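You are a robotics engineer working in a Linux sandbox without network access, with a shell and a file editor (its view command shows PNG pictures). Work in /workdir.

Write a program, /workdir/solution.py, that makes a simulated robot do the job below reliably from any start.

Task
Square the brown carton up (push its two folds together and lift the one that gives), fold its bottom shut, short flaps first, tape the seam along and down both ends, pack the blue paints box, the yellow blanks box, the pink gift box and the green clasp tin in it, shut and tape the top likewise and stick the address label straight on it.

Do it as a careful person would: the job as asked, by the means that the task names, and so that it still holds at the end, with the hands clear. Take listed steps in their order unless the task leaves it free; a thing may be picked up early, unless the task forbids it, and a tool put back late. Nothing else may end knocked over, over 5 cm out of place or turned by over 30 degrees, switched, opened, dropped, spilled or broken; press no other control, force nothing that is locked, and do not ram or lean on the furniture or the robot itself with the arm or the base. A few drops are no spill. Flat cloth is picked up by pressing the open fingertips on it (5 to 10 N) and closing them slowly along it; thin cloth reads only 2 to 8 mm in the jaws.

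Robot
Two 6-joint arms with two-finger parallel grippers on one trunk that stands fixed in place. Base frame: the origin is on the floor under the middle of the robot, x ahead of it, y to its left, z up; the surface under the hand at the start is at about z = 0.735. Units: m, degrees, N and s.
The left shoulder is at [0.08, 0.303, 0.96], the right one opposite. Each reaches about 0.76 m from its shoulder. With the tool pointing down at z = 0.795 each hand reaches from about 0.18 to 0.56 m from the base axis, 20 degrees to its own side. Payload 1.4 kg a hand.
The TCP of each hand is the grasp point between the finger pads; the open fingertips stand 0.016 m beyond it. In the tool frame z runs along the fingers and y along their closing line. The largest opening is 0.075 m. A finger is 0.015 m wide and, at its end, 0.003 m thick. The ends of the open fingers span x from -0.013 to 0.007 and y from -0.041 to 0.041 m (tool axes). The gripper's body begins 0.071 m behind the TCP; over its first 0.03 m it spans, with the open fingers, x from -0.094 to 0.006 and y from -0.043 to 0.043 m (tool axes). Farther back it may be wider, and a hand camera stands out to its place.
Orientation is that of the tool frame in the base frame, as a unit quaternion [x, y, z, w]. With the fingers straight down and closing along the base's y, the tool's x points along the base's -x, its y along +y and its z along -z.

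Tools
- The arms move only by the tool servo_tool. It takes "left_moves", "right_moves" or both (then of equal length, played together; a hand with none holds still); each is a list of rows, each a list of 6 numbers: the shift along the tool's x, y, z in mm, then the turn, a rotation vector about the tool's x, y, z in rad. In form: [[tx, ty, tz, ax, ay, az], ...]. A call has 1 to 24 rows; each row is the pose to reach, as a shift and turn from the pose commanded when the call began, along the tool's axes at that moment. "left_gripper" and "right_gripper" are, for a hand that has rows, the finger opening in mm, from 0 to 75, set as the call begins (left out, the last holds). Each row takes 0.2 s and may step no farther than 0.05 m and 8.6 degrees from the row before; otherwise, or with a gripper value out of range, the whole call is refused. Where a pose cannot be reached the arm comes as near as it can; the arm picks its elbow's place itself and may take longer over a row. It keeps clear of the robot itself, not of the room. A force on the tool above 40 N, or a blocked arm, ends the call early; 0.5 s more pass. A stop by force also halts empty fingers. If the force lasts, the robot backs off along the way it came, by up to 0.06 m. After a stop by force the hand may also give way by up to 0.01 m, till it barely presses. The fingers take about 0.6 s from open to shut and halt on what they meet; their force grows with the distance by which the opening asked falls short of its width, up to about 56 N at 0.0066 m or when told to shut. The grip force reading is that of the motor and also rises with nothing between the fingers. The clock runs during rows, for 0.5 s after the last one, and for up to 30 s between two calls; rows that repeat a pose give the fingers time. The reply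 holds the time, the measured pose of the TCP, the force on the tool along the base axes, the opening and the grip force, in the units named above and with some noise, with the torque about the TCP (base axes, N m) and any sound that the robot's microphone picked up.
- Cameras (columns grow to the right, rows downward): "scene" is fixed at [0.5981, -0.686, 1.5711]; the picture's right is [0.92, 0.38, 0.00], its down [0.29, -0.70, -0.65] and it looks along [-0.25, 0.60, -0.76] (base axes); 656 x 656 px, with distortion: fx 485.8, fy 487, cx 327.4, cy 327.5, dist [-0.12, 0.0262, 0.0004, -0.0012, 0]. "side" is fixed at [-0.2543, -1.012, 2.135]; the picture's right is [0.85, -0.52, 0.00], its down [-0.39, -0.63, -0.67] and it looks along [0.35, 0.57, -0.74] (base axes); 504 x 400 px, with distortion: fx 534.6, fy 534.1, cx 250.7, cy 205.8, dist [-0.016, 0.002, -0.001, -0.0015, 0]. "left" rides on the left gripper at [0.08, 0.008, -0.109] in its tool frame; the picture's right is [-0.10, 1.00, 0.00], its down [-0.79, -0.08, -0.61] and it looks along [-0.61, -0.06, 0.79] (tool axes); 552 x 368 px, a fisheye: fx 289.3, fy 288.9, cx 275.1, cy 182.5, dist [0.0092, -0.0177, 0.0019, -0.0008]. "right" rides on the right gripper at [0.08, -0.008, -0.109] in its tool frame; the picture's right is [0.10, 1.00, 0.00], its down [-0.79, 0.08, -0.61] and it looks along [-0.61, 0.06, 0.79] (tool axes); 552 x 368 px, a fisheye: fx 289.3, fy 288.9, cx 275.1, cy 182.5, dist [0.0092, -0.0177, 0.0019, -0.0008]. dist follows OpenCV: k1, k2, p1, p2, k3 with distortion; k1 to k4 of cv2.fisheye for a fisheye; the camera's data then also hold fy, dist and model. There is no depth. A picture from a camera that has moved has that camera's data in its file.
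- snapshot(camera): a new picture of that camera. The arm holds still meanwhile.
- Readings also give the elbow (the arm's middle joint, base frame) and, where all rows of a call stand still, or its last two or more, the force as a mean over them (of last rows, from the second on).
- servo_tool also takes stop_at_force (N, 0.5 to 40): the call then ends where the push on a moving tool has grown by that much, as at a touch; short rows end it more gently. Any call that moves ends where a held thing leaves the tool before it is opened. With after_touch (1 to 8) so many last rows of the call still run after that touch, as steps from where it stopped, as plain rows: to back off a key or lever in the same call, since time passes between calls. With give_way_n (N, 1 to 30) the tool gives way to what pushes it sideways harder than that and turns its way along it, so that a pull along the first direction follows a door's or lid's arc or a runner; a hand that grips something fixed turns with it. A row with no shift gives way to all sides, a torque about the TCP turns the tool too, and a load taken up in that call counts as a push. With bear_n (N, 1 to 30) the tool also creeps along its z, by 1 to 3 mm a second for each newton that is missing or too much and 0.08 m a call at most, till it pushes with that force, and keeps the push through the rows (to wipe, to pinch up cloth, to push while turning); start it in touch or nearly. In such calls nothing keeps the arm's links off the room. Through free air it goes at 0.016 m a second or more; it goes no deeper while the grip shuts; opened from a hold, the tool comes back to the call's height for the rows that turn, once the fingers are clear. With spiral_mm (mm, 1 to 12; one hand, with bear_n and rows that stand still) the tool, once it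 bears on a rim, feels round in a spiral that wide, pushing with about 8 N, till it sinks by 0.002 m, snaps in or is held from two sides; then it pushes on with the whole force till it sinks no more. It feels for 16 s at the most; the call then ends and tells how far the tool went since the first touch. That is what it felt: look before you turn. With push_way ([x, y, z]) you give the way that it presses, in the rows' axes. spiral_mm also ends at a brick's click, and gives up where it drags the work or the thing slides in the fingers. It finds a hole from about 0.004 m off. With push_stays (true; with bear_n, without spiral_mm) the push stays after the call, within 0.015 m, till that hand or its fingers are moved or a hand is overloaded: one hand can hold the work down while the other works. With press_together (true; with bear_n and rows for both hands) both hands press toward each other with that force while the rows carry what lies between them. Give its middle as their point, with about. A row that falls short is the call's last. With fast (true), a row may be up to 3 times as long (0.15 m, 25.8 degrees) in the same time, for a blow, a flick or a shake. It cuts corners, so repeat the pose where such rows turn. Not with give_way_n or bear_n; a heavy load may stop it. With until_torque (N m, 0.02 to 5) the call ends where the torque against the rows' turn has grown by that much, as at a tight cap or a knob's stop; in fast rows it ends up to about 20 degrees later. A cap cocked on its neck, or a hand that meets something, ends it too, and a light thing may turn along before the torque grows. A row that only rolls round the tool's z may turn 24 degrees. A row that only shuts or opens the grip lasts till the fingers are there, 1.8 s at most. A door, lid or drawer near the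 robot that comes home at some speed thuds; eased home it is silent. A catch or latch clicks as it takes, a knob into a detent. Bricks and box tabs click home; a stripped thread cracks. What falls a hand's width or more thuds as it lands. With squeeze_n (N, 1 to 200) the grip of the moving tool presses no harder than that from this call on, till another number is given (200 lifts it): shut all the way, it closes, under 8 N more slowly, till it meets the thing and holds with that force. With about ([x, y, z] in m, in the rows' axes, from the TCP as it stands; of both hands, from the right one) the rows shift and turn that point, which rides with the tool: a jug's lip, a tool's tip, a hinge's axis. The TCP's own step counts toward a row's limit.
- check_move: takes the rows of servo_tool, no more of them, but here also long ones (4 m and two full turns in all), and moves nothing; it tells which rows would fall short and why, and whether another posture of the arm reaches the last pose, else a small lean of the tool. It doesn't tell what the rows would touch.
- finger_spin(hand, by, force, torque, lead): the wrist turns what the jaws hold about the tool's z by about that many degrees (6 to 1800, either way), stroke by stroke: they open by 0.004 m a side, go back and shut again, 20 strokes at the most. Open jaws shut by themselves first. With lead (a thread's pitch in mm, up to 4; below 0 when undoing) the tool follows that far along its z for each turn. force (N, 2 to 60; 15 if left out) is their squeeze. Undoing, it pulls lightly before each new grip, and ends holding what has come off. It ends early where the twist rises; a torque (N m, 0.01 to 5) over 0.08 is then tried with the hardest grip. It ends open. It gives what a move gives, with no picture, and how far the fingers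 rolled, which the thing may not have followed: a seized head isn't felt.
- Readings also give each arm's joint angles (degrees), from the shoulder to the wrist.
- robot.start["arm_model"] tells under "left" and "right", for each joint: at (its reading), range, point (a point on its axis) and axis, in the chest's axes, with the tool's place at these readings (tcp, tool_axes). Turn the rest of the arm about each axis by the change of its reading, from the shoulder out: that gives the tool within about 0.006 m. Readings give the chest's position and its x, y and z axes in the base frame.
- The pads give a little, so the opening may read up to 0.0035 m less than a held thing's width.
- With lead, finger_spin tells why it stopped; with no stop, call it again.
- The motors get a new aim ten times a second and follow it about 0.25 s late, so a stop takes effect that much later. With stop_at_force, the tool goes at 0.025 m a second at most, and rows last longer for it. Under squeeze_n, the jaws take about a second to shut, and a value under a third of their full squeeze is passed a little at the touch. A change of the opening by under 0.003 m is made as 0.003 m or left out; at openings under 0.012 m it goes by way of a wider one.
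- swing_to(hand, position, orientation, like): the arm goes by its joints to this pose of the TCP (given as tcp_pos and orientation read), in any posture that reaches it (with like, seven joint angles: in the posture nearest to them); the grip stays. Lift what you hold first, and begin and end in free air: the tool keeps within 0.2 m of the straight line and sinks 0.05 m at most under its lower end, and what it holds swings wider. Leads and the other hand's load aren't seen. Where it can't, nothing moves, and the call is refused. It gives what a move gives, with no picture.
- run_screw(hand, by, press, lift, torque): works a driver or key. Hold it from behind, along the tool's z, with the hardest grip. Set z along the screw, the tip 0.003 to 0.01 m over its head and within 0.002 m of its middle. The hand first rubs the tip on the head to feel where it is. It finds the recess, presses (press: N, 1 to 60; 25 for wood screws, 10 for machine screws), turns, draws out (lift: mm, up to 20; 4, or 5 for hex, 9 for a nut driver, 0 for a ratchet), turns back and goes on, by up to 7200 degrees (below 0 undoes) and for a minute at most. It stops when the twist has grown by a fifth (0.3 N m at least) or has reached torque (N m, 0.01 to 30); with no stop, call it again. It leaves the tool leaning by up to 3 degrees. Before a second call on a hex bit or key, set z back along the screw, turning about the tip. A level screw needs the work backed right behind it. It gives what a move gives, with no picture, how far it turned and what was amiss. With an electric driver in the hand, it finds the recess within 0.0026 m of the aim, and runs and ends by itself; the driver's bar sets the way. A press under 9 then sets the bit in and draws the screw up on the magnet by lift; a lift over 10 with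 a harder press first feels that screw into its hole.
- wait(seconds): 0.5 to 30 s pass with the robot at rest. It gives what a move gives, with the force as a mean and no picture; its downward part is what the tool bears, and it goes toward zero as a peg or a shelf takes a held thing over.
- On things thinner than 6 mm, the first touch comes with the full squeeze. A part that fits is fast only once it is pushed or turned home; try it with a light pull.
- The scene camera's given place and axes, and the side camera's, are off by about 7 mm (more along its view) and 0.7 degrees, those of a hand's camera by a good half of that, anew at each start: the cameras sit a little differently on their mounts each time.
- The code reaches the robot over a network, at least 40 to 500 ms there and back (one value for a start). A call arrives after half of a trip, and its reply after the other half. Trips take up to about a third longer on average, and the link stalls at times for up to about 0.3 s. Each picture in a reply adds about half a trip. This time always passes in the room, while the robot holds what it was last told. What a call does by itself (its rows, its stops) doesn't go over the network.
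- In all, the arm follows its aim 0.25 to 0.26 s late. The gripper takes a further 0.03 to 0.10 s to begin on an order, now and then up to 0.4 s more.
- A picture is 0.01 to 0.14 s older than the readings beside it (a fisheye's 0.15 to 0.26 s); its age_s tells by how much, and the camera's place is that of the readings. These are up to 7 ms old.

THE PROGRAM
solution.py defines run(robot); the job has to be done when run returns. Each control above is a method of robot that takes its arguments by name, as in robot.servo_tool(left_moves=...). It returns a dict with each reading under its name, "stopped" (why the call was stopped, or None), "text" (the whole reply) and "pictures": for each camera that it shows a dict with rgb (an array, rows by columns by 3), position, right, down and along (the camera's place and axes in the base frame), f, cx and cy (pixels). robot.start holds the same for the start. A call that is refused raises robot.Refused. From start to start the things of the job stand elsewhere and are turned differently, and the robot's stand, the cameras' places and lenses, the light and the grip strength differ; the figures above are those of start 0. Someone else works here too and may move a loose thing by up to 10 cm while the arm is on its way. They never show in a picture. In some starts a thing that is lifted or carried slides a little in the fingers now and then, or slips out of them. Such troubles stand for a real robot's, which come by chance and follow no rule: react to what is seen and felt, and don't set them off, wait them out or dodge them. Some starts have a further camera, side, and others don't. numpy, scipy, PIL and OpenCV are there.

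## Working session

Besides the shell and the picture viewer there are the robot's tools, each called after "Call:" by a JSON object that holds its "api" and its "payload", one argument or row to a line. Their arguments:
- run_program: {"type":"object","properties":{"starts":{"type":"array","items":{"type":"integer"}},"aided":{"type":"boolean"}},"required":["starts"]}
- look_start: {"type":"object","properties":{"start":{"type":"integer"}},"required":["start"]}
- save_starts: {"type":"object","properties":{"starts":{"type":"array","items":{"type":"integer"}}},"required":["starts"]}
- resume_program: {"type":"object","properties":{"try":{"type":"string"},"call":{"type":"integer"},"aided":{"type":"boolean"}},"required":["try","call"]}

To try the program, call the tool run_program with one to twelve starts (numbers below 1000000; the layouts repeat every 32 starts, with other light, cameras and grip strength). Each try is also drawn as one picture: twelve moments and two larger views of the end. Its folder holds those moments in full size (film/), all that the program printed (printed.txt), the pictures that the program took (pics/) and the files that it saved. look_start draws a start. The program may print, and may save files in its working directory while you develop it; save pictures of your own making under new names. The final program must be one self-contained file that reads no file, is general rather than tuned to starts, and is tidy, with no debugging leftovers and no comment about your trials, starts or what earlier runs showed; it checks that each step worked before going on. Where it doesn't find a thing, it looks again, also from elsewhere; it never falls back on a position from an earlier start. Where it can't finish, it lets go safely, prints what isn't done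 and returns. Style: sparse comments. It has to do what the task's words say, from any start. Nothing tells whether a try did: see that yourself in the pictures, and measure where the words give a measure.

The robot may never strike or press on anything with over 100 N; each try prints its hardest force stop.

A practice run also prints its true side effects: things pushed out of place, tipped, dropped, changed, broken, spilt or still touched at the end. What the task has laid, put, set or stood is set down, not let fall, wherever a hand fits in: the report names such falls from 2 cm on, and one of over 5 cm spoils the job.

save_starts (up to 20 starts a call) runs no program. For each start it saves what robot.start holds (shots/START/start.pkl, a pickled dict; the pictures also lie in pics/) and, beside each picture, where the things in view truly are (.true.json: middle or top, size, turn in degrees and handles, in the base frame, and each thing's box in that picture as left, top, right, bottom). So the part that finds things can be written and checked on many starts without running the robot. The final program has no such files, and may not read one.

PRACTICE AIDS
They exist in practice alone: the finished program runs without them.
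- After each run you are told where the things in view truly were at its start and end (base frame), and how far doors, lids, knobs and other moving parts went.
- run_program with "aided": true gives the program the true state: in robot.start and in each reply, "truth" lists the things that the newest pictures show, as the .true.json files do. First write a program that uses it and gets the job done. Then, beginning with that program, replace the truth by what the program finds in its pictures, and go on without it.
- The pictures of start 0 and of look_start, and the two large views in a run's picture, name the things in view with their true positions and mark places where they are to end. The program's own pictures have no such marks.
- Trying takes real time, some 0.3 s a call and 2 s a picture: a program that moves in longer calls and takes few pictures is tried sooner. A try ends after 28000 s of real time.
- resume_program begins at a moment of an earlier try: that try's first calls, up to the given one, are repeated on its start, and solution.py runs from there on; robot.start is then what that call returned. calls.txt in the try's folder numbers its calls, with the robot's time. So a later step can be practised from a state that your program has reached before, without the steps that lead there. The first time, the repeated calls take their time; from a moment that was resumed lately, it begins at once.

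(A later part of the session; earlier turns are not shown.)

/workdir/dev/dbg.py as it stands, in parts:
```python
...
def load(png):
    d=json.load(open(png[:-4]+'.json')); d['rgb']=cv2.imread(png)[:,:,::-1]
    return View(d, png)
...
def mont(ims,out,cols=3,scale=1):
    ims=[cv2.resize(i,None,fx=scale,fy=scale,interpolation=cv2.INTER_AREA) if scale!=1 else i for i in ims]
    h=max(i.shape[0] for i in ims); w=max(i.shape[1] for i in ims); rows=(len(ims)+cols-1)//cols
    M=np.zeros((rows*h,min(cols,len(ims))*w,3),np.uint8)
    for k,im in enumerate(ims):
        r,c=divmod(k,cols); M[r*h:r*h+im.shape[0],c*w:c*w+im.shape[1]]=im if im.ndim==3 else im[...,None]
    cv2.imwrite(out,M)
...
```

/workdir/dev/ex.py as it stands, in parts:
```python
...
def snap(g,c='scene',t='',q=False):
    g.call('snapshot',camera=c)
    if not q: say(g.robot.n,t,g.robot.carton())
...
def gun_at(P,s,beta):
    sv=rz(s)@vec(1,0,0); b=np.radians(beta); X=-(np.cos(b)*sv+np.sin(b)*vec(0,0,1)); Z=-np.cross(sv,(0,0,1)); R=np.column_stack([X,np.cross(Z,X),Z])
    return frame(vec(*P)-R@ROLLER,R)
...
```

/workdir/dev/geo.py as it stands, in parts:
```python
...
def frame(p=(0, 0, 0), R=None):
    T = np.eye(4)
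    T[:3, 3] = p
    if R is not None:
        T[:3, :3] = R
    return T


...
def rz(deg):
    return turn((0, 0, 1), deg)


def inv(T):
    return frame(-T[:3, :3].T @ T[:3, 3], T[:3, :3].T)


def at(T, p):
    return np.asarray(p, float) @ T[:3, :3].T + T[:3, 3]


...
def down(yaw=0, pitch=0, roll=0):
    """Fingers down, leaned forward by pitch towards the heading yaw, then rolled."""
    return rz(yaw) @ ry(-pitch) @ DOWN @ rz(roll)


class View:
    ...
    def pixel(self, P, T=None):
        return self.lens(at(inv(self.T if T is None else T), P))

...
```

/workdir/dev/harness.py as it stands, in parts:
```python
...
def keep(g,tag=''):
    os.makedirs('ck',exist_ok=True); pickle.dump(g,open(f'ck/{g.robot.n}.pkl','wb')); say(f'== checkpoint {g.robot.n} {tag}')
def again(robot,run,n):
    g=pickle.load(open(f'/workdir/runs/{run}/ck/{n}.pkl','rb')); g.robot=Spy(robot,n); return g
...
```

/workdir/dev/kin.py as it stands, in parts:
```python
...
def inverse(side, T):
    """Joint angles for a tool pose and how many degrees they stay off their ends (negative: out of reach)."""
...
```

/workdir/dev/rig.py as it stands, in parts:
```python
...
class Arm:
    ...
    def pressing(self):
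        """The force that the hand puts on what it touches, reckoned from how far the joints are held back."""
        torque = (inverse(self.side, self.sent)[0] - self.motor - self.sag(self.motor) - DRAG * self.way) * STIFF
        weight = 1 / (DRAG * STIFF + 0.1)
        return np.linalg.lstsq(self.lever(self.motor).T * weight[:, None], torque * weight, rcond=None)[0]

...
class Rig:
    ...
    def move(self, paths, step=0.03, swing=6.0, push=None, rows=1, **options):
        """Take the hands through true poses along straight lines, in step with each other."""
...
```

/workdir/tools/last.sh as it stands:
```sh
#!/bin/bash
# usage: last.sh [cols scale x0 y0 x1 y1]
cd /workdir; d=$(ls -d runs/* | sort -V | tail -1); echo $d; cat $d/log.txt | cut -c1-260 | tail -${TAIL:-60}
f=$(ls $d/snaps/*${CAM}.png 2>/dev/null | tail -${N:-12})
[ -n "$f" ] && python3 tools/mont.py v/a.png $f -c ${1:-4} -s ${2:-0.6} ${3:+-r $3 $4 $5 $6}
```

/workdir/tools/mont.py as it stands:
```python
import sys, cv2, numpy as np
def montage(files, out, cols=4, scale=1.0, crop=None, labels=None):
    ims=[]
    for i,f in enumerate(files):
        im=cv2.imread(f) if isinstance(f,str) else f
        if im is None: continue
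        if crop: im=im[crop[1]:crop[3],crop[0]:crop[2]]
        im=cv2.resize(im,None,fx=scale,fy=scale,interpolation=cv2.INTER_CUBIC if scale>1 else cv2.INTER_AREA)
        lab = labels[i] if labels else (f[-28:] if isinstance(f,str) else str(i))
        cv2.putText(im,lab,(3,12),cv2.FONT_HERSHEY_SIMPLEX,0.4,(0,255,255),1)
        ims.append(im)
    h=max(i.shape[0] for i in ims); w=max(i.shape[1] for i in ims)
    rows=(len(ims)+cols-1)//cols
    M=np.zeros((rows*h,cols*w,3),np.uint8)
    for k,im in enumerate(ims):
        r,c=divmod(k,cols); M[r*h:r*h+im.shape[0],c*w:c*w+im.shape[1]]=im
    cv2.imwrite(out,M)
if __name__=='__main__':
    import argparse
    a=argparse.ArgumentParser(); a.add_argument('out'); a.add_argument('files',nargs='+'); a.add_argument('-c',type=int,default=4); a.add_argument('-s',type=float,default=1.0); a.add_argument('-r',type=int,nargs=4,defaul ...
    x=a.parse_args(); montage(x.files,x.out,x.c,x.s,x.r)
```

Call:
{"api": "run_program", "payload": {
  "starts": [10],
  "aided": true
}}

```text
start 10: the program ran to its end; ended at 21 s after 13 calls; force stops 0; side effects: none; picture: runs/013_start10/film.png
truly, at the start (base frame, m): brown carton middle [0.423, 0.124, 0.737], turned -90.0 degrees; blue paints box middle [0.332, 0.482, 0.754], turned -51.0 degrees; brown carton inside top [0.378, 0.124, 0.813], turned -90.0 degrees; yellow blanks box middle [0.291, 0.311, 0.752], turned 64.0 degrees; pink gift box middle [0.424, 0.381, 0.749], turned 3.0 degrees; green clasp tin middle [0.391, -0.422, 0.752], turned -113.0 degrees; address label middle [0.558, 0.384, 0.81], turned -90.0 degrees; brown carton back bottom flap middle [0.334, -0.026, 0.746], turned to 0.0 degrees (shut 90.0, open 0.0); brown carton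 back wall middle [0.423, -0.026, 0.746], turned to 178.0 degrees (shut 90.0, open 0.0); brown carton right wall middle [0.423, -0.061, 0.739], turned to 2.0 degrees (shut 90.0, open 0.0); brown carton front bottom flap middle [0.334, 0.124, 0.737], turned to 0.0 degrees (shut 90.0, open 0.0); brown carton left bottom flap middle [0.338, 0.159, 0.743], turned to 0.0 degrees (shut 90.0, open 0.0); brown carton back top flap middle [0.512, -0.026, 0.746], turned to 0.0 degrees (shut 90.0, open 0.0); brown carton left wall middle [0.423, 0.159, 0.743], turned to 2.0 degrees (shut 90.0, open 0.0); red tape gun middle [0.446, -0.252, 0.764], turned 2.0 degrees; brown carton front top flap middle [0.512, 0.124, 0.737], turned to 0.0 degrees (shut 90.0, open 0.0)
truly, at the end (base frame, m): brown carton middle [0.423, 0.124, 0.737], turned -90.0 degrees; blue paints box middle [0.332, 0.482, 0.754], turned -51.0 degrees; brown carton inside top [0.378, 0.124, 0.813], turned -90.0 degrees; yellow blanks box middle [0.291, 0.311, 0.752], turned 64.0 degrees; pink gift box middle [0.424, 0.381, 0.749], turned 3.0 degrees; green clasp tin middle [0.391, -0.422, 0.752], turned -113.0 degrees; address label middle [0.558, 0.384, 0.81], turned -90.0 degrees; red tape gun middle [0.446, -0.252, 0.764], turned 2.0 degrees; brown carton left bottom flap middle [0.338, 0.159, 0.743], turned to 0.0 degrees (shut 90.0, open 0.0); brown carton right wall middle [0.423, -0.061, 0.739], turned to 2.0 degrees (shut 90.0, open 0.0); brown carton left wall middle [0.423, 0.159, 0.743], turned to 2.0 degrees (shut 90.0, open 0.0); brown carton front bottom flap middle [0.334, 0.124, 0.737], turned to 0.0 degrees (shut 90.0, open 0.0); brown carton right bottom flap middle [0.338, -0.061, 0.739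], turned to -0.0 degrees (shut 90.0, open 0.0); brown carton back wall middle [0.423, -0.026, 0.746], turned to 178.0 degrees (shut 90.0, open 0.0); brown carton back top flap middle [0.512, -0.026, 0.746], turned to 0.0 degrees (shut 90.0, open 0.0); label feeder middle [0.584, 0.384, 0.772], turned -90.0 degrees
truly, parts that move: brown carton back bottom flap turns from 90 (shut) to 0 (open) degrees: 0 at the start, 0 to 0 on the way, 0 at the end; brown carton back wall turns from 90 (shut) to 0 (open) degrees: 178 at the start, 178 to 178 on the way, 178 at the end; brown carton right wall turns from 90 (shut) to 0 (open) degrees: 2 at the start, 2 to 2 on the way, 2 at the end; brown carton front bottom flap turns from 90 (shut) to 0 (open) degrees: 0 at the start, 0 to 0 on the way, 0 at the end; brown carton left bottom flap turns from 90 (shut) to 0 (open) degrees: 0 at the start, 0 to 0 on the way, 0 at the end; brown carton back top flap turns from 90 (shut) to 0 (open) degrees: 0 at the start, 0 to 0 on the way, 0 at the end; brown carton left wall turns from 90 (shut) to 0 (open) degrees: 2 at the start, 2 to 2 on the way, 2 at the end; brown carton front top flap turns from 90 (shut) to 0 (open) degrees: 0 at the start, 0 to 0 on the way, 0 at the end
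```

```bash
cd /workdir; CAM=right tools/last.sh 3 0.9 | cut -c1-100
```

```text
runs/013_start10
-0.4964517055407043
13.87911577654889
14.538460324450556
13.968916703054767
8.967131633934171
real time 17
```

View /workdir/v/a.png

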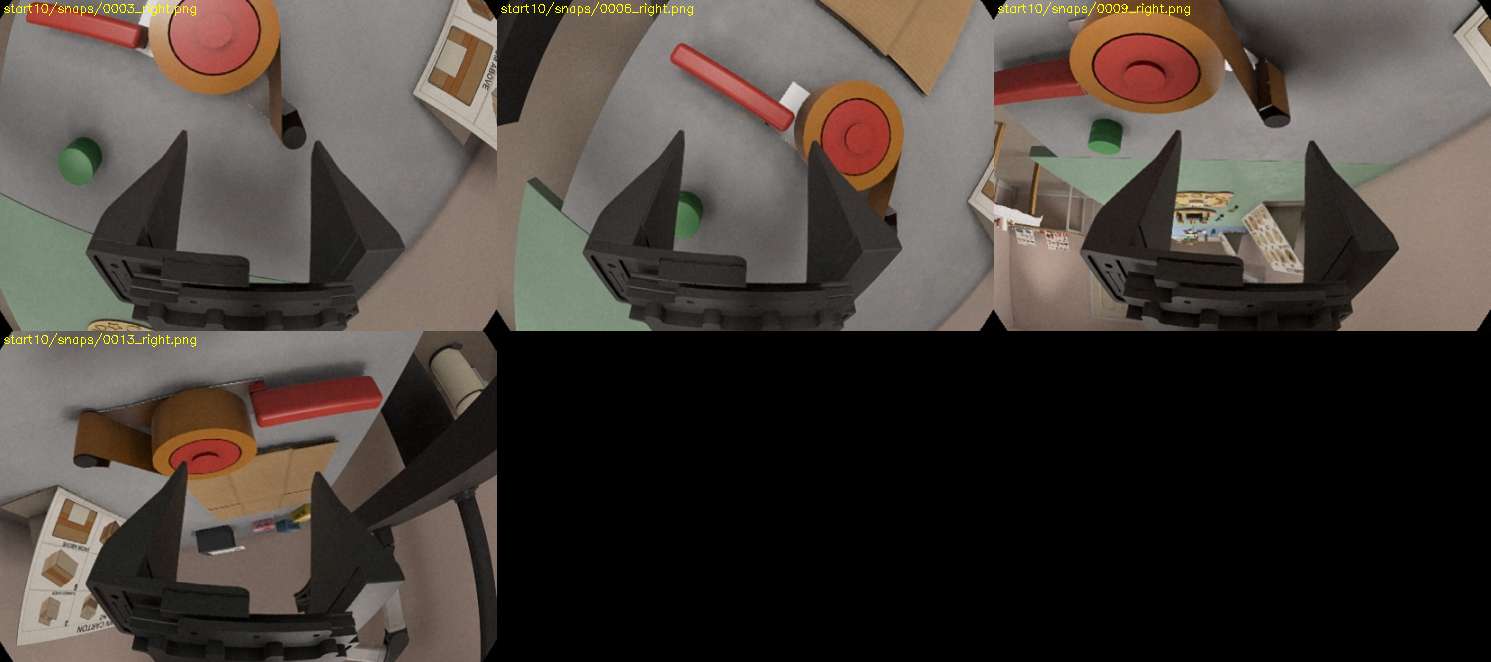

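```bash
cd /workdir; cat > /tmp/r.py <<'E'
import sys; sys.path.insert(0,'/workdir/dev')
from dbg import *
G=frame((0.446,-0.252,0.764),rz(2)); ims=[]
for n,z in ((3,.025),(6,.025),(9,.025),(13,.025)):
    v=pickle.load(open(f'runs/013_start10/snaps/{n:04d}_view.pkl','rb'))
    X,Y=np.meshgrid(np.arange(-.17,.18,.0005),np.arange(.08,-.08,-.0005))
    uv=v.pixel(at(G,np.dstack([X,Y,np.full_like(X,z)])))
    im=cv2.remap(v.rgb[:,:,::-1],uv.astype(np.float32),None,cv2.INTER_CUBIC); im=(255*(im/255.)**.6).astype(np.uint8)
    for x in range(-16,18,2):
        for y in range(-6,8,2): cv2.circle(im,(int((x+17)*20),int((8-y)*20)),3 if x==0 or y==0 else 1,(0,255,0),-1)
    ims.append(im); print(at(inv(G),v.T[:3,3]))
mont(ims,'v/a.png',2)
E
python3 /tmp/r.py
```

```text
[0.03208965 0.00148689 0.24255435]
[-0.06594145 -0.0199031   0.24955108]
[0.07767638 0.14483105 0.13817609]
[-0.00760425 -0.22602379  0.15257424]
```

View /workdir/v/a.png

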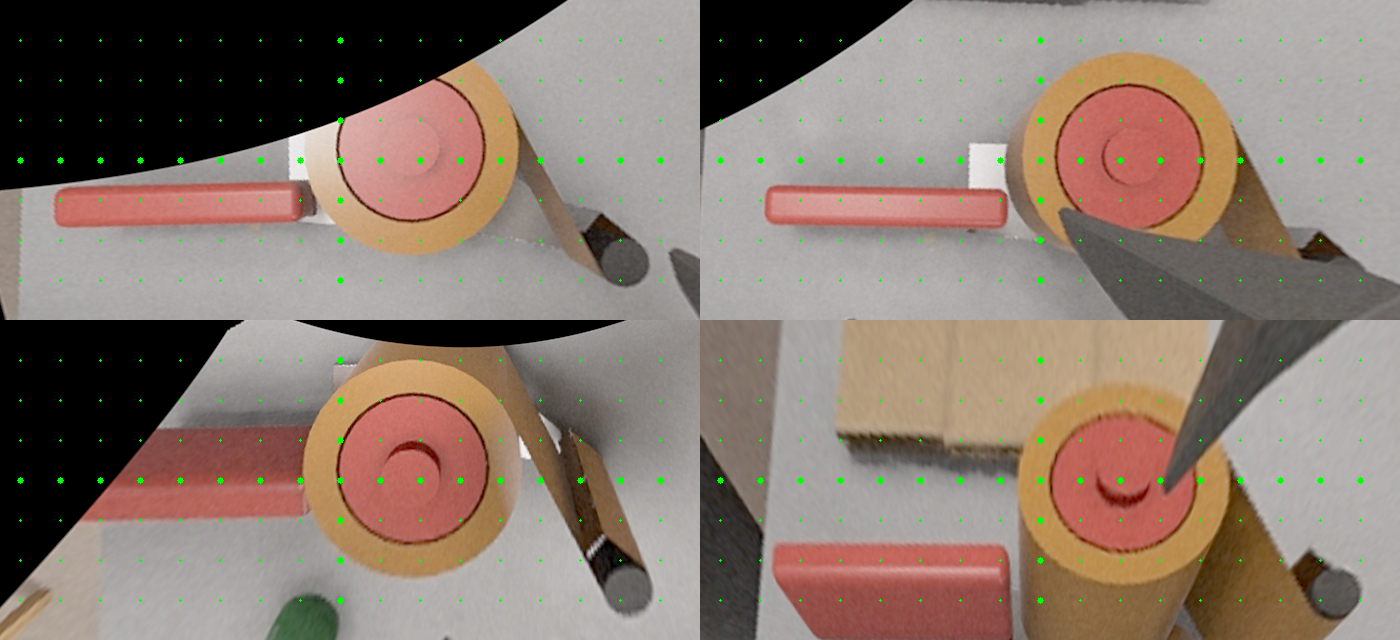

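```bash
cd /workdir; python3 tools/mont.py v/a.png runs/011_start10/snaps/*scene.png -c 3 -s 2.4 -r 260 230 460 430
```

```text
(no output)
```

View /workdir/v/a.png

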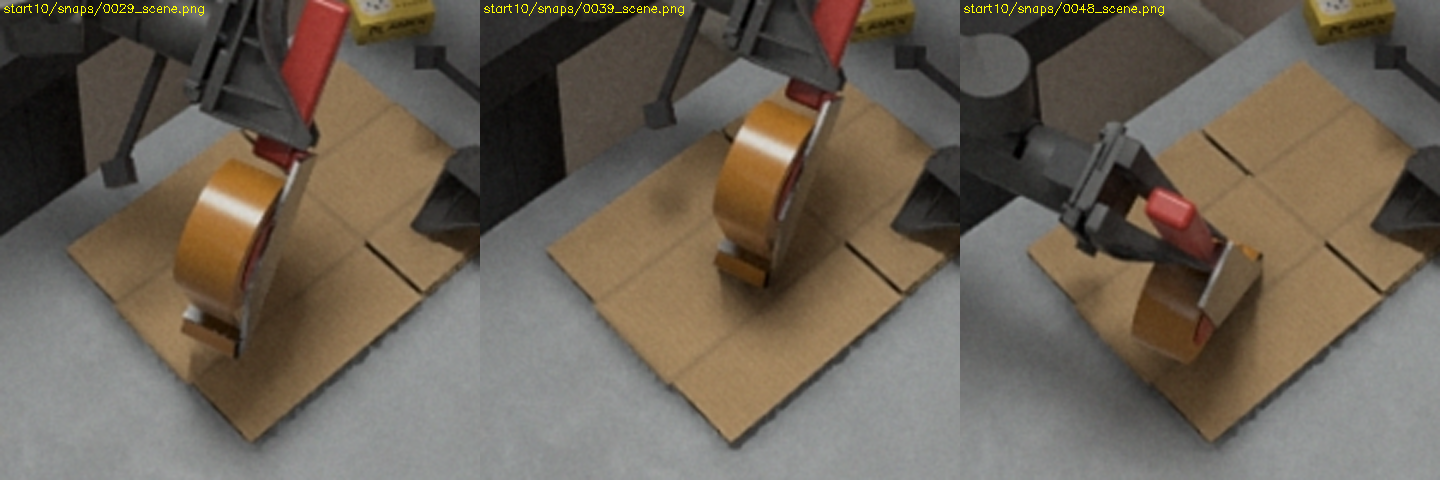

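```bash
cd /workdir; cat > solution.py <<'E'
import sys; sys.path.insert(0,'/workdir/dev')
from ex import *
@guarded
def run(robot):
    g=again(robot,'011_start10',32); L,R=g.arms
    V=frame((-0.052,-0.021,-0.006),down(180))
    s=110; sv=rz(s)@vec(1,0,0); P=vec(0.47,-0.10,0.7595)
    def ro(t): say(g.robot.n,t,'roller',at(R.pose,R.contact),'F',R.force,'P',R.pressing.round(1),'M',g.robot.last['right_moment'])
    for b,F in ((50,15),(90,7),(90,15),(120,8),(142,8)):
        g.move({R:gun_at(P+(0,0,.02),s,b)@V},push={R:vec(0,0,0)}); g.move({R:gun_at(P,s,b)@V},step=.01); g.move({R:gun_at(P,s,b)@V},push={R:vec(0,0,-F)},rows=3); ro((b,F))
        g.move({R:gun_at(P+sv*.06,s,b)@V},step=.01); ro('moved')
        g.move({R:gun_at(P+sv*.06,s,b)@V},push={R:vec(0,0,0)},rows=2)
        g.move({R:gun_at(P+sv*.08+(0,0,.02),s,60)@V}); ro('lifted'); snap(g,q=1); keep(g)
        if np.linalg.norm(R.pressing)>2.5: break
E
```

```text
(no output)
```

Call:
{"api": "resume_program", "payload": {
  "try": "011_start10",
  "call": 32,
  "aided": true
}}

```text
start 10: the program ran to its end; ended at 81 s after 22 calls; force stops 0; side effects: order left top is still touched; order gun is still touched; picture: runs/014_start10/film.png
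truly, at the start (base frame, m): brown carton middle [0.423, 0.124, 0.737], turned -90.0 degrees; blue paints box middle [0.332, 0.482, 0.754], turned -51.0 degrees; brown carton inside top [0.378, 0.124, 0.813], turned -90.0 degrees; yellow blanks box middle [0.291, 0.311, 0.752], turned 64.0 degrees; pink gift box middle [0.424, 0.381, 0.749], turned 3.0 degrees; green clasp tin middle [0.391, -0.422, 0.752], turned -113.0 degrees; address label middle [0.558, 0.384, 0.81], turned -90.0 degrees; brown carton back bottom flap middle [0.334, -0.026, 0.746], turned to 0.0 degrees (shut 90.0, open 0.0); brown carton back wall middle [0.423, -0.026, 0.746], turned to 178.0 degrees (shut 90.0, open 0.0); brown carton right wall middle [0.423, -0.061, 0.739], turned to 2.0 degrees (shut 90.0, open 0.0); brown carton front bottom flap middle [0.334, 0.124, 0.737], turned to 0.0 degrees (shut 90.0, open 0.0); brown carton left bottom flap middle [0.338, 0.159, 0.743], turned to 0.0 degrees (shut 90.0, open 0.0); brown carton back top flap middle [0.512, -0.026, 0.746], turned to 0.0 degrees (shut 90.0, open 0.0); brown carton left wall middle [0.423, 0.159, 0.743], turned to 2.0 degrees (shut 90.0, open 0.0); red tape gun middle [0.446, -0.252, 0.764], turned 2.0 degrees; brown carton front top flap middle [0.512, 0.124, 0.737], turned to 0.0 degrees (shut 90.0, open 0.0)
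truly, at the end (base frame, m): brown carton middle [0.423, 0.124, 0.737], turned -90.0 degrees; blue paints box middle [0.332, 0.482, 0.754], turned -51.0 degrees; brown carton inside top [0.379, 0.124, 0.813], turned -90.0 degrees; yellow blanks box middle [0.291, 0.311, 0.752], turned 64.0 degrees; pink gift box middle [0.424, 0.381, 0.749], turned 3.0 degrees; green clasp tin middle [0.391, -0.422, 0.752], turned -113.0 degrees; address label middle [0.558, 0.384, 0.81], turned -90.0 degrees; brown carton left top flap middle [0.508, 0.158, 0.743], turned to 0.4 degrees (shut 90.0, open 0.0); brown carton front top flap middle [0.512, 0.123, 0.737], turned to 0.0 degrees (shut 90.0, open 0.0); brown carton left wall middle [0.423, 0.159, 0.743], turned to 2.0 degrees (shut 90.0, open 0.0); red tape gun middle [0.503, -0.202, 0.862], turned 111.0 degrees; brown carton left bottom flap middle [0.339, 0.159, 0.743], turned to 0.0 degrees (shut 90.0, open 0.0); brown carton front bottom flap middle [0.335, 0.124, 0.737], turned to -0.0 degrees (shut 90.0, open 0.0); brown carton back top flap middle [0.512, -0.027, 0.746], turned to 0.3 degrees (shut 90.0, open 0.0); brown carton back wall middle [0.423, -0.026, 0.746], turned to 178.0 degrees (shut 90.0, open 0.0); brown carton right wall middle [0.423, -0.062, 0.739], turned to 2.0 degrees (shut 90.0, open 0.0)
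truly, parts that move: brown carton back bottom flap turns from 90 (shut) to 0 (open) degrees: 0 at the start, 0 to 0 on the way, 0 at the end; brown carton back wall turns from 90 (shut) to 0 (open) degrees: 178 at the start, 178 to 178 on the way, 178 at the end; brown carton right wall turns from 90 (shut) to 0 (open) degrees: 2 at the start, 2 to 2 on the way, 2 at the end; brown carton front bottom flap turns from 90 (shut) to 0 (open) degrees: 0 at the start, 0 to 0 on the way, -0 at the end; brown carton left bottom flap turns from 90 (shut) to 0 (open) degrees: 0 at the start, 0 to 0 on the way, 0 at the end; brown carton back top flap turns from 90 (shut) to 0 (open) degrees: 0 at the start, 0 to 0.3 on the way, 0.3 at the end; brown carton left wall turns from 90 (shut) to 0 (open) degrees: 2 at the start, 2 to 2 on the way, 2 at the end; brown carton front top flap turns from 90 (shut) to 0 (open) degrees: 0 at the start, 0 to 0.1 on the way, 0 at the end
EXC @V},push={R:vec(0,0,-F)},rows=3); ro((b,F))
                                                               ~~~~~~^^^^^^^^^^^^^^^^^^^^^^^^^^^^^^
  File "/workdir/dev/rig.py", line 151, in move
    raise Failure(f'the {arm.name} hand cannot reach there')
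rig.Failure: the right hand cannot reach there
```

```bash
cd /workdir; CAM=scene tools/last.sh 3 2 260 230 460 430
```

```text
runs/014_start10
35 (50, 15) roller [ 0.465 -0.108  0.753] F [ 0.3  1.2 10.2] P [  1.8   0.1 -15.3] M [-0.87, -0.18, -0.1]
36 moved roller [ 0.446 -0.066  0.757] F [-1.2 -4.  12. ] P [  0.7   1.2 -15.2] M [-1.31, -0.52, 0.0]
38 lifted roller [ 0.444 -0.019  0.781] F [ 1.4  3.6 -5.2] P [-0.8 -0.5  0.2] M [0.21, 0.09, 0.0]
== checkpoint 39 
42 (90, 7) roller [ 0.465 -0.092  0.758] F [-0.1 -0.4  5.9] P [-0.9 -0.4 -6. ] M [0.21, 0.44, 0.04]
43 moved roller [ 0.45  -0.036  0.761] F [-2.  -2.9  5.7] P [-4.1 -2.4 -2.5] M [0.29, 0.28, 0.06]
45 lifted roller [ 0.442 -0.021  0.78 ] F [-2.  -3.5 -1.7] P [-0.1 -0.4  0.2] M [0.31, 0.04, 0.05]
== checkpoint 46 
49 (90, 15) roller [ 0.465 -0.086  0.76 ] F [ 0.2  0.3 11.2] P [ -0.4  -1.  -13.7] M [0.59, 0.24, -0.01]
50 moved roller [ 0.454 -0.038  0.763] F [-0.7 -2.8 12.2] P [-6.6 -2.9 -8.1] M [0.5, 0.39, 0.05]
52 lifted roller [ 0.442 -0.021  0.782] F [-2.3 -3.5 -2.7] P [ 0.6 -0.3 -0.2] M [0.35, 0.05, 0.03]
== checkpoint 53 
Traceback (most recent call last):
  File "/workdir/dev/harness.py", line 47, in run
    try: f(robot)
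         ~^^^^^^^
  File "solution.py", line 10, in run
    g.move({R:gun_at(P+(0,0,.02),s,b)@V},push={R:vec(0,0,0)}); g.move({R:gun_at(P,s,b)@V},step=.01); g.move({R:gun_at(P,s,b)@V},push={R:vec(0,0,-F)},rows=3); ro((b,F))
                                                               ~~~~~~^^^^^^^^^^^^^^^^^^^^^^^^^^^^^^
  File "/workdir/dev/rig.py", line 151, in move
    raise Failure(f'the {arm.name} hand cannot reach there')
rig.Failure: the right hand cannot reach there

real time 49
```

View /workdir/v/a.png

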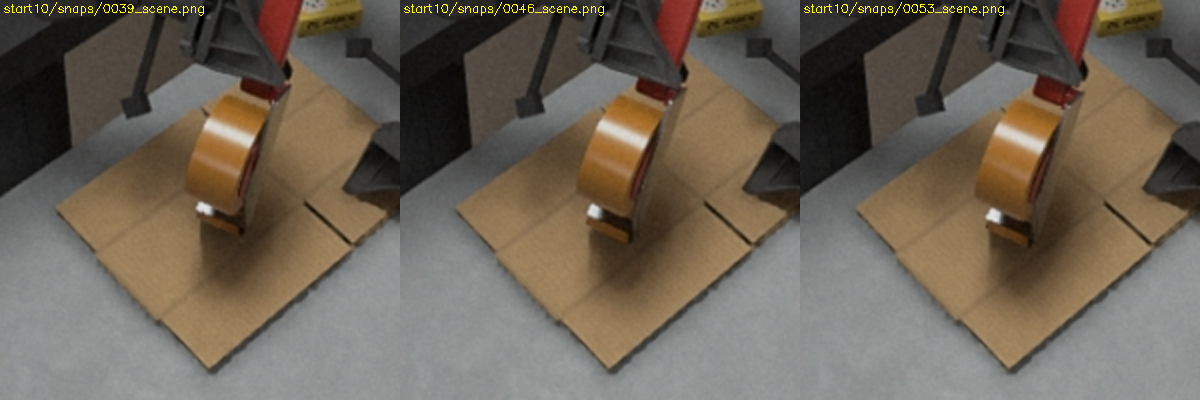

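```bash
cd /workdir; cat > solution.py <<'E'
import sys; sys.path.insert(0,'/workdir/dev')
from ex import *
@guarded
def run(robot):
    g=again(robot,'011_start10',32); L,R=g.arms
    V=frame((-0.052,-0.021,-0.006),down(180))
    s=115; sv=rz(s)@vec(1,0,0); P=vec(0.47,-0.04,0.7595)
    def ro(t): say(g.robot.n,t,'roller',at(R.pose,R.contact),'F',R.force,'P',R.pressing.round(1),'M',g.robot.last['right_moment'])
    g.move({R:gun_at(P+(0,0,.02),s,60)@V},push={R:vec(0,0,0)})
    for b,F in ((120,7),(135,7),(148,7)):
        g.move({R:gun_at(P+(0,0,.02),s,b)@V},push={R:vec(0,0,0)}); g.move({R:gun_at(P,s,b)@V},step=.01); g.move({R:gun_at(P,s,b)@V},push={R:vec(0,0,-F)},rows=3); ro((b,F)); snap(g,'left',q=1)
        g.move({R:gun_at(P+sv*.05,s,b-25)@V},step=.01); ro('moved')
        g.move({R:gun_at(P+sv*.05,s,b-25)@V},push={R:vec(0,0,0)},rows=2)
        g.move({R:gun_at(P+sv*.07+(0,0,.02),s,70)@V}); ro('lifted'); snap(g,q=1); keep(g)
        if np.linalg.norm(R.pressing)>2.: break
E
```

```text
(no output)
```

Call:
{"api": "resume_program", "payload": {
  "try": "011_start10",
  "call": 32,
  "aided": true
}}

```text
start 10: the program ran to its end; ended at 52 s after 2 calls; force stops 0; side effects: order left top is still touched; order gun is still touched; picture: runs/015_start10/film.png
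truly, at the start (base frame, m): brown carton middle [0.423, 0.124, 0.737], turned -90.0 degrees; blue paints box middle [0.332, 0.482, 0.754], turned -51.0 degrees; brown carton inside top [0.378, 0.124, 0.813], turned -90.0 degrees; yellow blanks box middle [0.291, 0.311, 0.752], turned 64.0 degrees; pink gift box middle [0.424, 0.381, 0.749], turned 3.0 degrees; green clasp tin middle [0.391, -0.422, 0.752], turned -113.0 degrees; address label middle [0.558, 0.384, 0.81], turned -90.0 degrees; brown carton back bottom flap middle [0.334, -0.026, 0.746], turned to 0.0 degrees (shut 90.0, open 0.0); brown carton back wall middle [0.423, -0.026, 0.746], turned to 178.0 degrees (shut 90.0, open 0.0); brown carton right wall middle [0.423, -0.061, 0.739], turned to 2.0 degrees (shut 90.0, open 0.0); brown carton front bottom flap middle [0.334, 0.124, 0.737], turned to 0.0 degrees (shut 90.0, open 0.0); brown carton left bottom flap middle [0.338, 0.159, 0.743], turned to 0.0 degrees (shut 90.0, open 0.0); brown carton back top flap middle [0.512, -0.026, 0.746], turned to 0.0 degrees (shut 90.0, open 0.0); brown carton left wall middle [0.423, 0.159, 0.743], turned to 2.0 degrees (shut 90.0, open 0.0); red tape gun middle [0.446, -0.252, 0.764], turned 2.0 degrees; brown carton front top flap middle [0.512, 0.124, 0.737], turned to 0.0 degrees (shut 90.0, open 0.0)
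truly, at the end (base frame, m): brown carton middle [0.423, 0.124, 0.737], turned -90.0 degrees; blue paints box middle [0.332, 0.482, 0.754], turned -51.0 degrees; brown carton inside top [0.379, 0.124, 0.813], turned -90.0 degrees; yellow blanks box middle [0.291, 0.311, 0.752], turned 64.0 degrees; pink gift box middle [0.424, 0.381, 0.749], turned 3.0 degrees; green clasp tin middle [0.391, -0.422, 0.752], turned -113.0 degrees; address label middle [0.558, 0.384, 0.81], turned -90.0 degrees; brown carton left top flap middle [0.508, 0.159, 0.743], turned to 0.4 degrees (shut 90.0, open 0.0); brown carton front top flap middle [0.512, 0.123, 0.737], turned to 0.0 degrees (shut 90.0, open 0.0); red tape gun middle [0.513, -0.141, 0.868], turned 117.0 degrees; brown carton left wall middle [0.423, 0.159, 0.743], turned to 2.0 degrees (shut 90.0, open 0.0); brown carton left bottom flap middle [0.338, 0.159, 0.743], turned to 0.0 degrees (shut 90.0, open 0.0); brown carton front bottom flap middle [0.334, 0.124, 0.737], turned to -0.0 degrees (shut 90.0, open 0.0); brown carton back top flap middle [0.512, -0.026, 0.746], turned to 0.0 degrees (shut 90.0, open 0.0); brown carton back wall middle [0.423, -0.026, 0.746], turned to 178.0 degrees (shut 90.0, open 0.0); brown carton back bottom flap middle [0.334, -0.026, 0.746], turned to 0.0 degrees (shut 90.0, open 0.0)
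truly, parts that move: brown carton back bottom flap turns from 90 (shut) to 0 (open) degrees: 0 at the start, 0 to 0 on the way, 0 at the end; brown carton back wall turns from 90 (shut) to 0 (open) degrees: 178 at the start, 178 to 178 on the way, 178 at the end; brown carton right wall turns from 90 (shut) to 0 (open) degrees: 2 at the start, 2 to 2 on the way, 2 at the end; brown carton front bottom flap turns from 90 (shut) to 0 (open) degrees: 0 at the start, 0 to 0 on the way, -0 at the end; brown carton left bottom flap turns from 90 (shut) to 0 (open) degrees: 0 at the start, 0 to 0 on the way, 0 at the end; brown carton back top flap turns from 90 (shut) to 0 (open) degrees: 0 at the start, 0 to 0 on the way, 0 at the end; brown carton left wall turns from 90 (shut) to 0 (open) degrees: 2 at the start, 2 to 2 on the way, 2 at the end; brown carton front top flap turns from 90 (shut) to 0 (open) degrees: 0 at the start, 0 to 0 on the way, 0 at the end
EXC -F)},rows=3); ro((b,F)); snap(g,'left',q=1)
                                                               ~~~~~~^^^^^^^^^^^^^^^^^^^^^^^^^^^^^^
  File "/workdir/dev/rig.py", line 151, in move
    raise Failure(f'the {arm.name} hand cannot reach there')
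rig.Failure: the right hand cannot reach there
```

```bash
cd /workdir; CAM=scene tools/last.sh 3 2 260 230 460 430
```

```text
runs/015_start10
Traceback (most recent call last):
  File "/workdir/dev/harness.py", line 47, in run
    try: f(robot)
         ~^^^^^^^
  File "solution.py", line 11, in run
    g.move({R:gun_at(P+(0,0,.02),s,b)@V},push={R:vec(0,0,0)}); g.move({R:gun_at(P,s,b)@V},step=.01); g.move({R:gun_at(P,s,b)@V},push={R:vec(0,0,-F)},rows=3); ro((b,F)); snap(g,'left',q=1)
                                                               ~~~~~~^^^^^^^^^^^^^^^^^^^^^^^^^^^^^^
  File "/workdir/dev/rig.py", line 151, in move
    raise Failure(f'the {arm.name} hand cannot reach there')
rig.Failure: the right hand cannot reach there

real time 9
```

View /workdir/v/a.png

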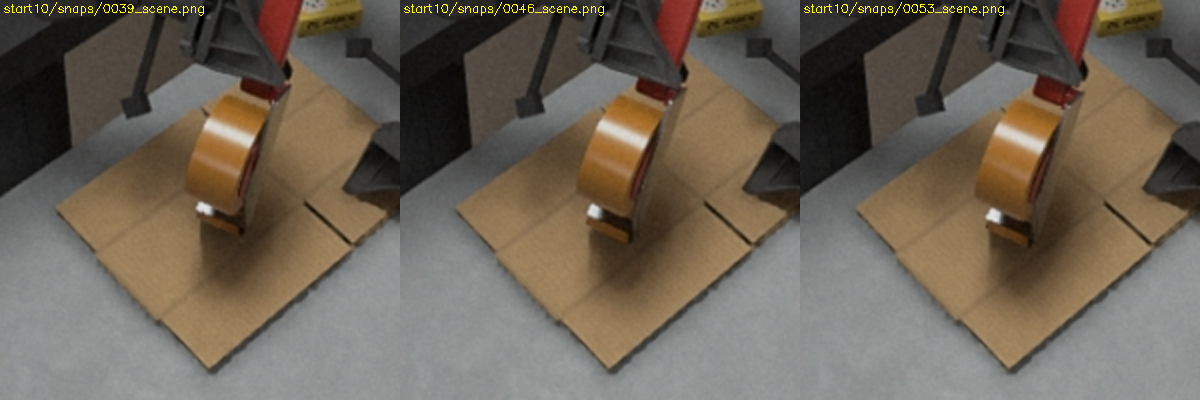

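```bash
cd /workdir; cat > /tmp/r.py <<'E'
import sys; sys.path.insert(0,'/workdir/dev')
from ex import *
V=frame((-0.052,-0.021,-0.006),down(180))
for P,s in (((0.47,-0.04),115),((0.52,0.0),125),((0.52,0.03),135),((0.5,0.05),140)):
  for b in (90,120,135,148):
    print(P,s,b,*inverse(-1,gun_at((*P,0.7595),s,b)@V))
E
python3 /tmp/r.py
```

```text
(0.47, -0.04) 115 90 [ 30.933  20.412 140.52  -70.932  -5.933   0.   ] 15.06813536495899
(0.47, -0.04) 115 120 [ 10.883  32.436 139.081 -81.517  14.117  30.   ] 4.483366848492892
(0.47, -0.04) 115 135 [  3.725  44.229 134.266 -88.495  21.275  45.   ] -2.4946007657010085
(0.47, -0.04) 115 148 [ -0.5    55.795 128.06  -93.855  25.5    58.   ] -7.855009623444559
(0.52, 0.0) 125 90 [ 28.087  30.467 122.889 -63.356   6.913   0.   ] 22.644185435548835
(0.52, 0.0) 125 120 [ 12.462  42.721 115.246 -67.967  22.538  30.   ] 18.0325723852756
(0.52, 0.0) 125 135 [  7.124  52.955 108.505 -71.46   27.876  45.   ] 14.54034320178549
(0.52, 0.0) 125 148 [  3.98   63.061 101.259 -74.32   31.02   58.   ] 11.679536819493364
(0.52, 0.03) 135 90 [ 28.108  34.213 116.007 -60.22   16.892   0.   ] 25.780430122201636
(0.52, 0.03) 135 120 [ 14.45   48.481 102.67  -61.151  30.55   30.   ] 24.849383895989412
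(0.52, 0.03) 135 135 [  9.954  59.055  93.548 -62.603  35.046  45.   ] 23.397369638317898
(0.52, 0.03) 135 148 [  7.331  69.329  84.442 -63.771  37.669  58.   ] 22.229362836990603
(0.5, 0.05) 140 90 [ 30.138  34.071 116.269 -60.34   19.862   0.   ] 25.659617619294053
(0.5, 0.05) 140 120 [ 16.838  49.091 101.354 -60.445  33.162  30.   ] 25.554642223448525
(0.5, 0.05) 140 135 [ 12.519  59.9    91.557 -61.457  37.481  45.   ] 24.54250237050467
(0.5, 0.05) 140 148 [ 10.01   70.337  81.915 -62.252  39.99   58.   ] 23.747669010541472
```

```bash
cd /workdir; cat > solution.py <<'E'
import sys; sys.path.insert(0,'/workdir/dev')
from ex import *
@guarded
def run(robot):
    g=again(robot,'011_start10',32); L,R=g.arms
    V=frame((-0.052,-0.021,-0.006),down(180))
    s=130; sv=rz(s)@vec(1,0,0)
    def ro(t): say(g.robot.n,t,'roller',at(R.pose,R.contact),'F',R.force,'P',R.pressing.round(1),'M',g.robot.last['right_moment'])
    g.move({R:gun_at((0.47,-0.1,0.79),110,60)@V},push={R:vec(0,0,0)})
    for b,F,P in ((115,7,(0.51,0)),(128,7,(0.51,0)),(142,7,(0.52,0.0))):
        P=vec(*P,0.7595)
        g.move({R:gun_at(P+(0,0,.02),s,b)@V},push={R:vec(0,0,0)}); g.move({R:gun_at(P,s,b)@V},step=.01); g.move({R:gun_at(P,s,b)@V},push={R:vec(0,0,-F)},rows=3); ro((b,F)); snap(g,'left',q=1)
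        g.move({R:gun_at(P+sv*.05,s,b-15)@V},step=.01); ro('moved')
        g.move({R:gun_at(P+sv*.05,s,b-15)@V},push={R:vec(0,0,0)},rows=2)
        g.move({R:gun_at(P+sv*.07+(0,0,.02),s,80)@V}); ro('lifted'); snap(g,q=1); keep(g)
        if np.linalg.norm(R.pressing)>2.: break
E
```

```text
(no output)
```

Call:
{"api": "resume_program", "payload": {
  "try": "011_start10",
  "call": 32,
  "aided": true
}}

```text
start 10: the program ran to its end; ended at 62 s after 9 calls; force stops 0; side effects: order left top is still touched; order gun is still touched; picture: runs/016_start10/film.png
truly, at the start (base frame, m): brown carton middle [0.423, 0.124, 0.737], turned -90.0 degrees; blue paints box middle [0.332, 0.482, 0.754], turned -51.0 degrees; brown carton inside top [0.378, 0.124, 0.813], turned -90.0 degrees; yellow blanks box middle [0.291, 0.311, 0.752], turned 64.0 degrees; pink gift box middle [0.424, 0.381, 0.749], turned 3.0 degrees; green clasp tin middle [0.391, -0.422, 0.752], turned -113.0 degrees; address label middle [0.558, 0.384, 0.81], turned -90.0 degrees; brown carton back bottom flap middle [0.334, -0.026, 0.746], turned to 0.0 degrees (shut 90.0, open 0.0); brown carton back wall middle [0.423, -0.026, 0.746], turned to 178.0 degrees (shut 90.0, open 0.0); brown carton right wall middle [0.423, -0.061, 0.739], turned to 2.0 degrees (shut 90.0, open 0.0); brown carton front bottom flap middle [0.334, 0.124, 0.737], turned to 0.0 degrees (shut 90.0, open 0.0); brown carton left bottom flap middle [0.338, 0.159, 0.743], turned to 0.0 degrees (shut 90.0, open 0.0); brown carton back top flap middle [0.512, -0.026, 0.746], turned to 0.0 degrees (shut 90.0, open 0.0); brown carton left wall middle [0.423, 0.159, 0.743], turned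 to 2.0 degrees (shut 90.0, open 0.0); red tape gun middle [0.446, -0.252, 0.764], turned 2.0 degrees; brown carton front top flap middle [0.512, 0.124, 0.737], turned to 0.0 degrees (shut 90.0, open 0.0)
truly, at the end (base frame, m): brown carton middle [0.423, 0.124, 0.737], turned -90.0 degrees; blue paints box middle [0.332, 0.482, 0.754], turned -51.0 degrees; brown carton inside top [0.379, 0.124, 0.813], turned -90.0 degrees; yellow blanks box middle [0.291, 0.311, 0.752], turned 64.0 degrees; pink gift box middle [0.424, 0.381, 0.749], turned 3.0 degrees; green clasp tin middle [0.391, -0.422, 0.752], turned -113.0 degrees; address label middle [0.558, 0.384, 0.81], turned -90.0 degrees; brown carton left top flap middle [0.508, 0.159, 0.743], turned to 0.4 degrees (shut 90.0, open 0.0); brown carton front top flap middle [0.512, 0.123, 0.737], turned to 0.0 degrees (shut 90.0, open 0.0); red tape gun middle [0.473, 0.034, 0.909], turned -65.0 degrees; brown carton left wall middle [0.423, 0.159, 0.743], turned to 2.0 degrees (shut 90.0, open 0.0); brown carton left bottom flap middle [0.338, 0.159, 0.743], turned to 0.0 degrees (shut 90.0, open 0.0); brown carton front bottom flap middle [0.334, 0.124, 0.737], turned to -0.0 degrees (shut 90.0, open 0.0); brown carton back top flap middle [0.512, -0.026, 0.746], turned to 0.4 degrees (shut 90.0, open 0.0); brown carton back wall middle [0.423, -0.026, 0.746], turned to 178.0 degrees (shut 90.0, open 0.0); brown carton back bottom flap middle [0.334, -0.026, 0.746], turned to 0.0 degrees (shut 90.0, open 0.0)
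truly, parts that move: brown carton back bottom flap turns from 90 (shut) to 0 (open) degrees: 0 at the start, 0 to 0 on the way, 0 at the end; brown carton back wall turns from 90 (shut) to 0 (open) degrees: 178 at the start, 178 to 178 on the way, 178 at the end; brown carton right wall turns from 90 (shut) to 0 (open) degrees: 2 at the start, 2 to 2 on the way, 2 at the end; brown carton front bottom flap turns from 90 (shut) to 0 (open) degrees: 0 at the start, 0 to 0 on the way, -0 at the end; brown carton left bottom flap turns from 90 (shut) to 0 (open) degrees: 0 at the start, 0 to 0 on the way, 0 at the end; brown carton back top flap turns from 90 (shut) to 0 (open) degrees: 0 at the start, 0 to 0.5 on the way, 0.4 at the end; brown carton left wall turns from 90 (shut) to 0 (open) degrees: 2 at the start, 2 to 2 on the way, 2 at the end; brown carton front top flap turns from 90 (shut) to 0 (open) degrees: 0 at the start, 0 to 0 on the way, 0 at the end
```

```bash
cd /workdir; CAM=scene tools/last.sh 3 2 260 230 460 430; cp v/a.png v/b.png;  CAM=left tools/last.sh 3 1.6 0 0 250 200 >/dev/null; python3 tools/mont.py v/a.png v/b.png v/a.png -c 1
```

```text
runs/016_start10
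36 (115, 7) roller [0.504 0.002 0.754] F [-0.8  0.2  1.4] P [ 0.9  0.4 -7.4] M [0.38, 0.2, -0.01]
38 moved roller [0.489 0.032 0.762] F [3.7 1.4 1.3] P [-0.4  0.4 -6.7] M [0.33, 0.34, 0.04]
  [40] servo_tool stopped in row 4 (right hand): the arm was blocked; the commanded pose is now the measured one []
40 lifted roller [0.458 0.042 0.763] F [-0.1  1.1 -0.8] P [ 0.2  0.1 -4.7] M [0.05, 0.0, 0.01]
== checkpoint 41 
real time 25
```

View /workdir/v/a.png

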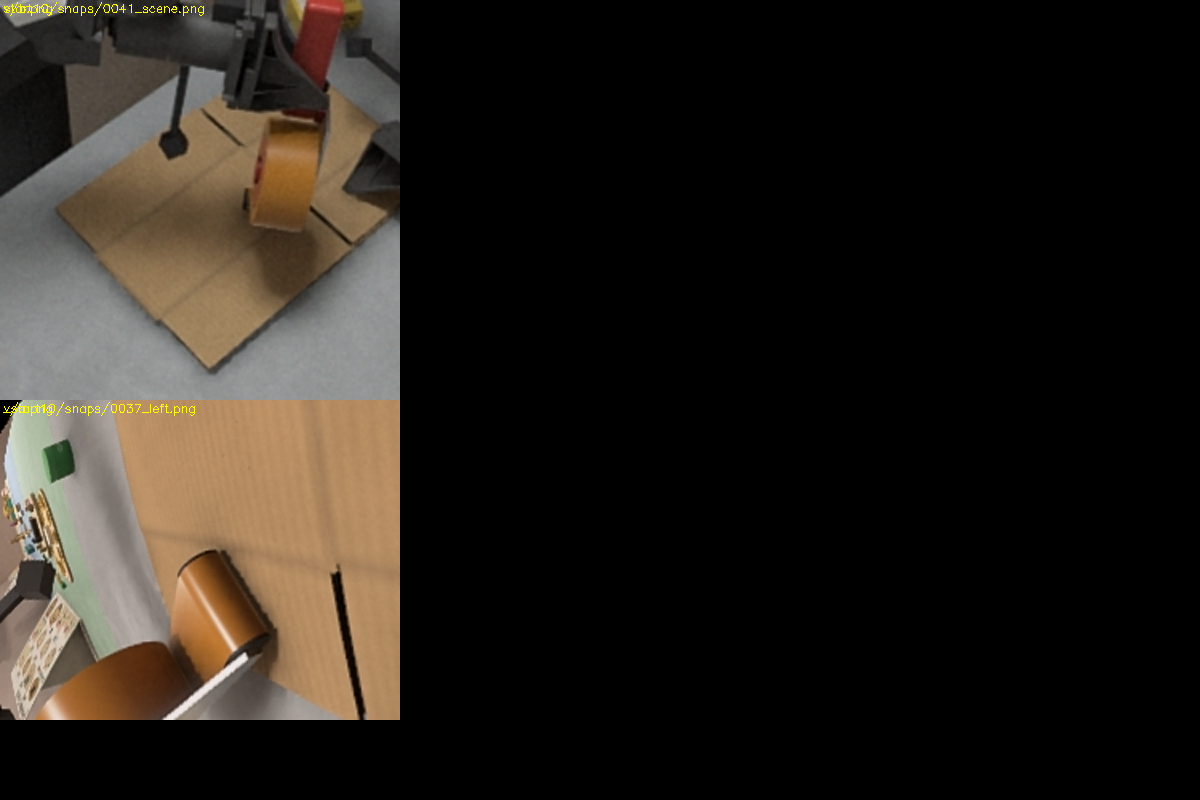

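```bash
cd /workdir; cat > solution.py <<'E'
import sys; sys.path.insert(0,'/workdir/dev')
from ex import *
@guarded
def run(robot):
    g=again(robot,'016_start10',41); L,R=g.arms
    V=frame((-0.052,-0.021,-0.006),down(180))
    def ro(t): say(g.robot.n,t,'roller',at(R.pose,R.contact),'F',R.force,'P',R.pressing.round(1),'M',g.robot.last['right_moment'])
    snap(g,'left',q=1); snap(g,'side',q=1)
    g.move({R:gun_at((0.458,0.03,0.80),125,90)@V},step=.01); ro('up'); snap(g,'left',q=1); snap(g,q=1)
E
```

```text
(no output)
```

Call:
{"api": "resume_program", "payload": {
  "try": "016_start10",
  "call": 41,
  "aided": true
}}

```text
start 10: the program ran to its end; ended at 65 s after 5 calls; force stops 0; side effects: order left top is still touched; order gun is still touched; picture: runs/017_start10/film.png
truly, at the start (base frame, m): brown carton middle [0.423, 0.124, 0.737], turned -90.0 degrees; blue paints box middle [0.332, 0.482, 0.754], turned -51.0 degrees; brown carton inside top [0.378, 0.124, 0.813], turned -90.0 degrees; yellow blanks box middle [0.291, 0.311, 0.752], turned 64.0 degrees; pink gift box middle [0.424, 0.381, 0.749], turned 3.0 degrees; green clasp tin middle [0.391, -0.422, 0.752], turned -113.0 degrees; address label middle [0.558, 0.384, 0.81], turned -90.0 degrees; brown carton back bottom flap middle [0.334, -0.026, 0.746], turned to 0.0 degrees (shut 90.0, open 0.0); brown carton back wall middle [0.423, -0.026, 0.746], turned to 178.0 degrees (shut 90.0, open 0.0); brown carton right wall middle [0.423, -0.061, 0.739], turned to 2.0 degrees (shut 90.0, open 0.0); brown carton front bottom flap middle [0.334, 0.124, 0.737], turned to 0.0 degrees (shut 90.0, open 0.0); brown carton left bottom flap middle [0.338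, 0.159, 0.743], turned to 0.0 degrees (shut 90.0, open 0.0); brown carton back top flap middle [0.512, -0.026, 0.746], turned to 0.0 degrees (shut 90.0, open 0.0); brown carton left wall middle [0.423, 0.159, 0.743], turned to 2.0 degrees (shut 90.0, open 0.0); red tape gun middle [0.446, -0.252, 0.764], turned 2.0 degrees; brown carton front top flap middle [0.512, 0.124, 0.737], turned to 0.0 degrees (shut 90.0, open 0.0)
truly, at the end (base frame, m): brown carton middle [0.423, 0.124, 0.737], turned -90.0 degrees; blue paints box middle [0.332, 0.482, 0.754], turned -51.0 degrees; brown carton inside top [0.379, 0.124, 0.814], turned -90.0 degrees; yellow blanks box middle [0.291, 0.311, 0.752], turned 64.0 degrees; pink gift box middle [0.424, 0.381, 0.749], turned 3.0 degrees; green clasp tin middle [0.391, -0.422, 0.752], turned -113.0 degrees; address label middle [0.558, 0.384, 0.81], turned -90.0 degrees; brown carton left top flap middle [0.508, 0.159, 0.743], turned to 0.4 degrees (shut 90.0, open 0.0); brown carton front top flap middle [0.512, 0.123, 0.737], turned to 0.0 degrees (shut 90.0, open 0.0); red tape gun middle [0.483, 0.002, 0.953], turned 78.0 degrees; brown carton left wall middle [0.423, 0.159, 0.743], turned to 2.0 degrees (shut 90.0, open 0.0); brown carton left bottom flap middle [0.338, 0.159, 0.743], turned to 0.0 degrees (shut 90.0, open 0.0); brown carton front bottom flap middle [0.334, 0.124, 0.737], turned to -0.0 degrees (shut 90.0, open 0.0); brown carton back top flap middle [0.512, -0.026, 0.746], turned to 0.4 degrees (shut 90.0, open 0.0); brown carton back wall middle [0.423, -0.026, 0.746], turned to 178.0 degrees (shut 90.0, open 0.0); brown carton back bottom flap middle [0.334, -0.026, 0.746], turned to 0.0 degrees (shut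 90.0, open 0.0)
truly, parts that move: brown carton back bottom flap turns from 90 (shut) to 0 (open) degrees: 0 at the start, 0 to 0 on the way, 0 at the end; brown carton back wall turns from 90 (shut) to 0 (open) degrees: 178 at the start, 178 to 178 on the way, 178 at the end; brown carton right wall turns from 90 (shut) to 0 (open) degrees: 2 at the start, 2 to 2 on the way, 2 at the end; brown carton front bottom flap turns from 90 (shut) to 0 (open) degrees: 0 at the start, 0 to 0 on the way, -0 at the end; brown carton left bottom flap turns from 90 (shut) to 0 (open) degrees: 0 at the start, 0 to 0 on the way, 0 at the end; brown carton back top flap turns from 90 (shut) to 0 (open) degrees: 0 at the start, 0 to 0.5 on the way, 0.4 at the end; brown carton left wall turns from 90 (shut) to 0 (open) degrees: 2 at the start, 2 to 2 on the way, 2 at the end; brown carton front top flap turns from 90 (shut) to 0 (open) degrees: 0 at the start, 0 to 0 on the way, 0 at the end
```

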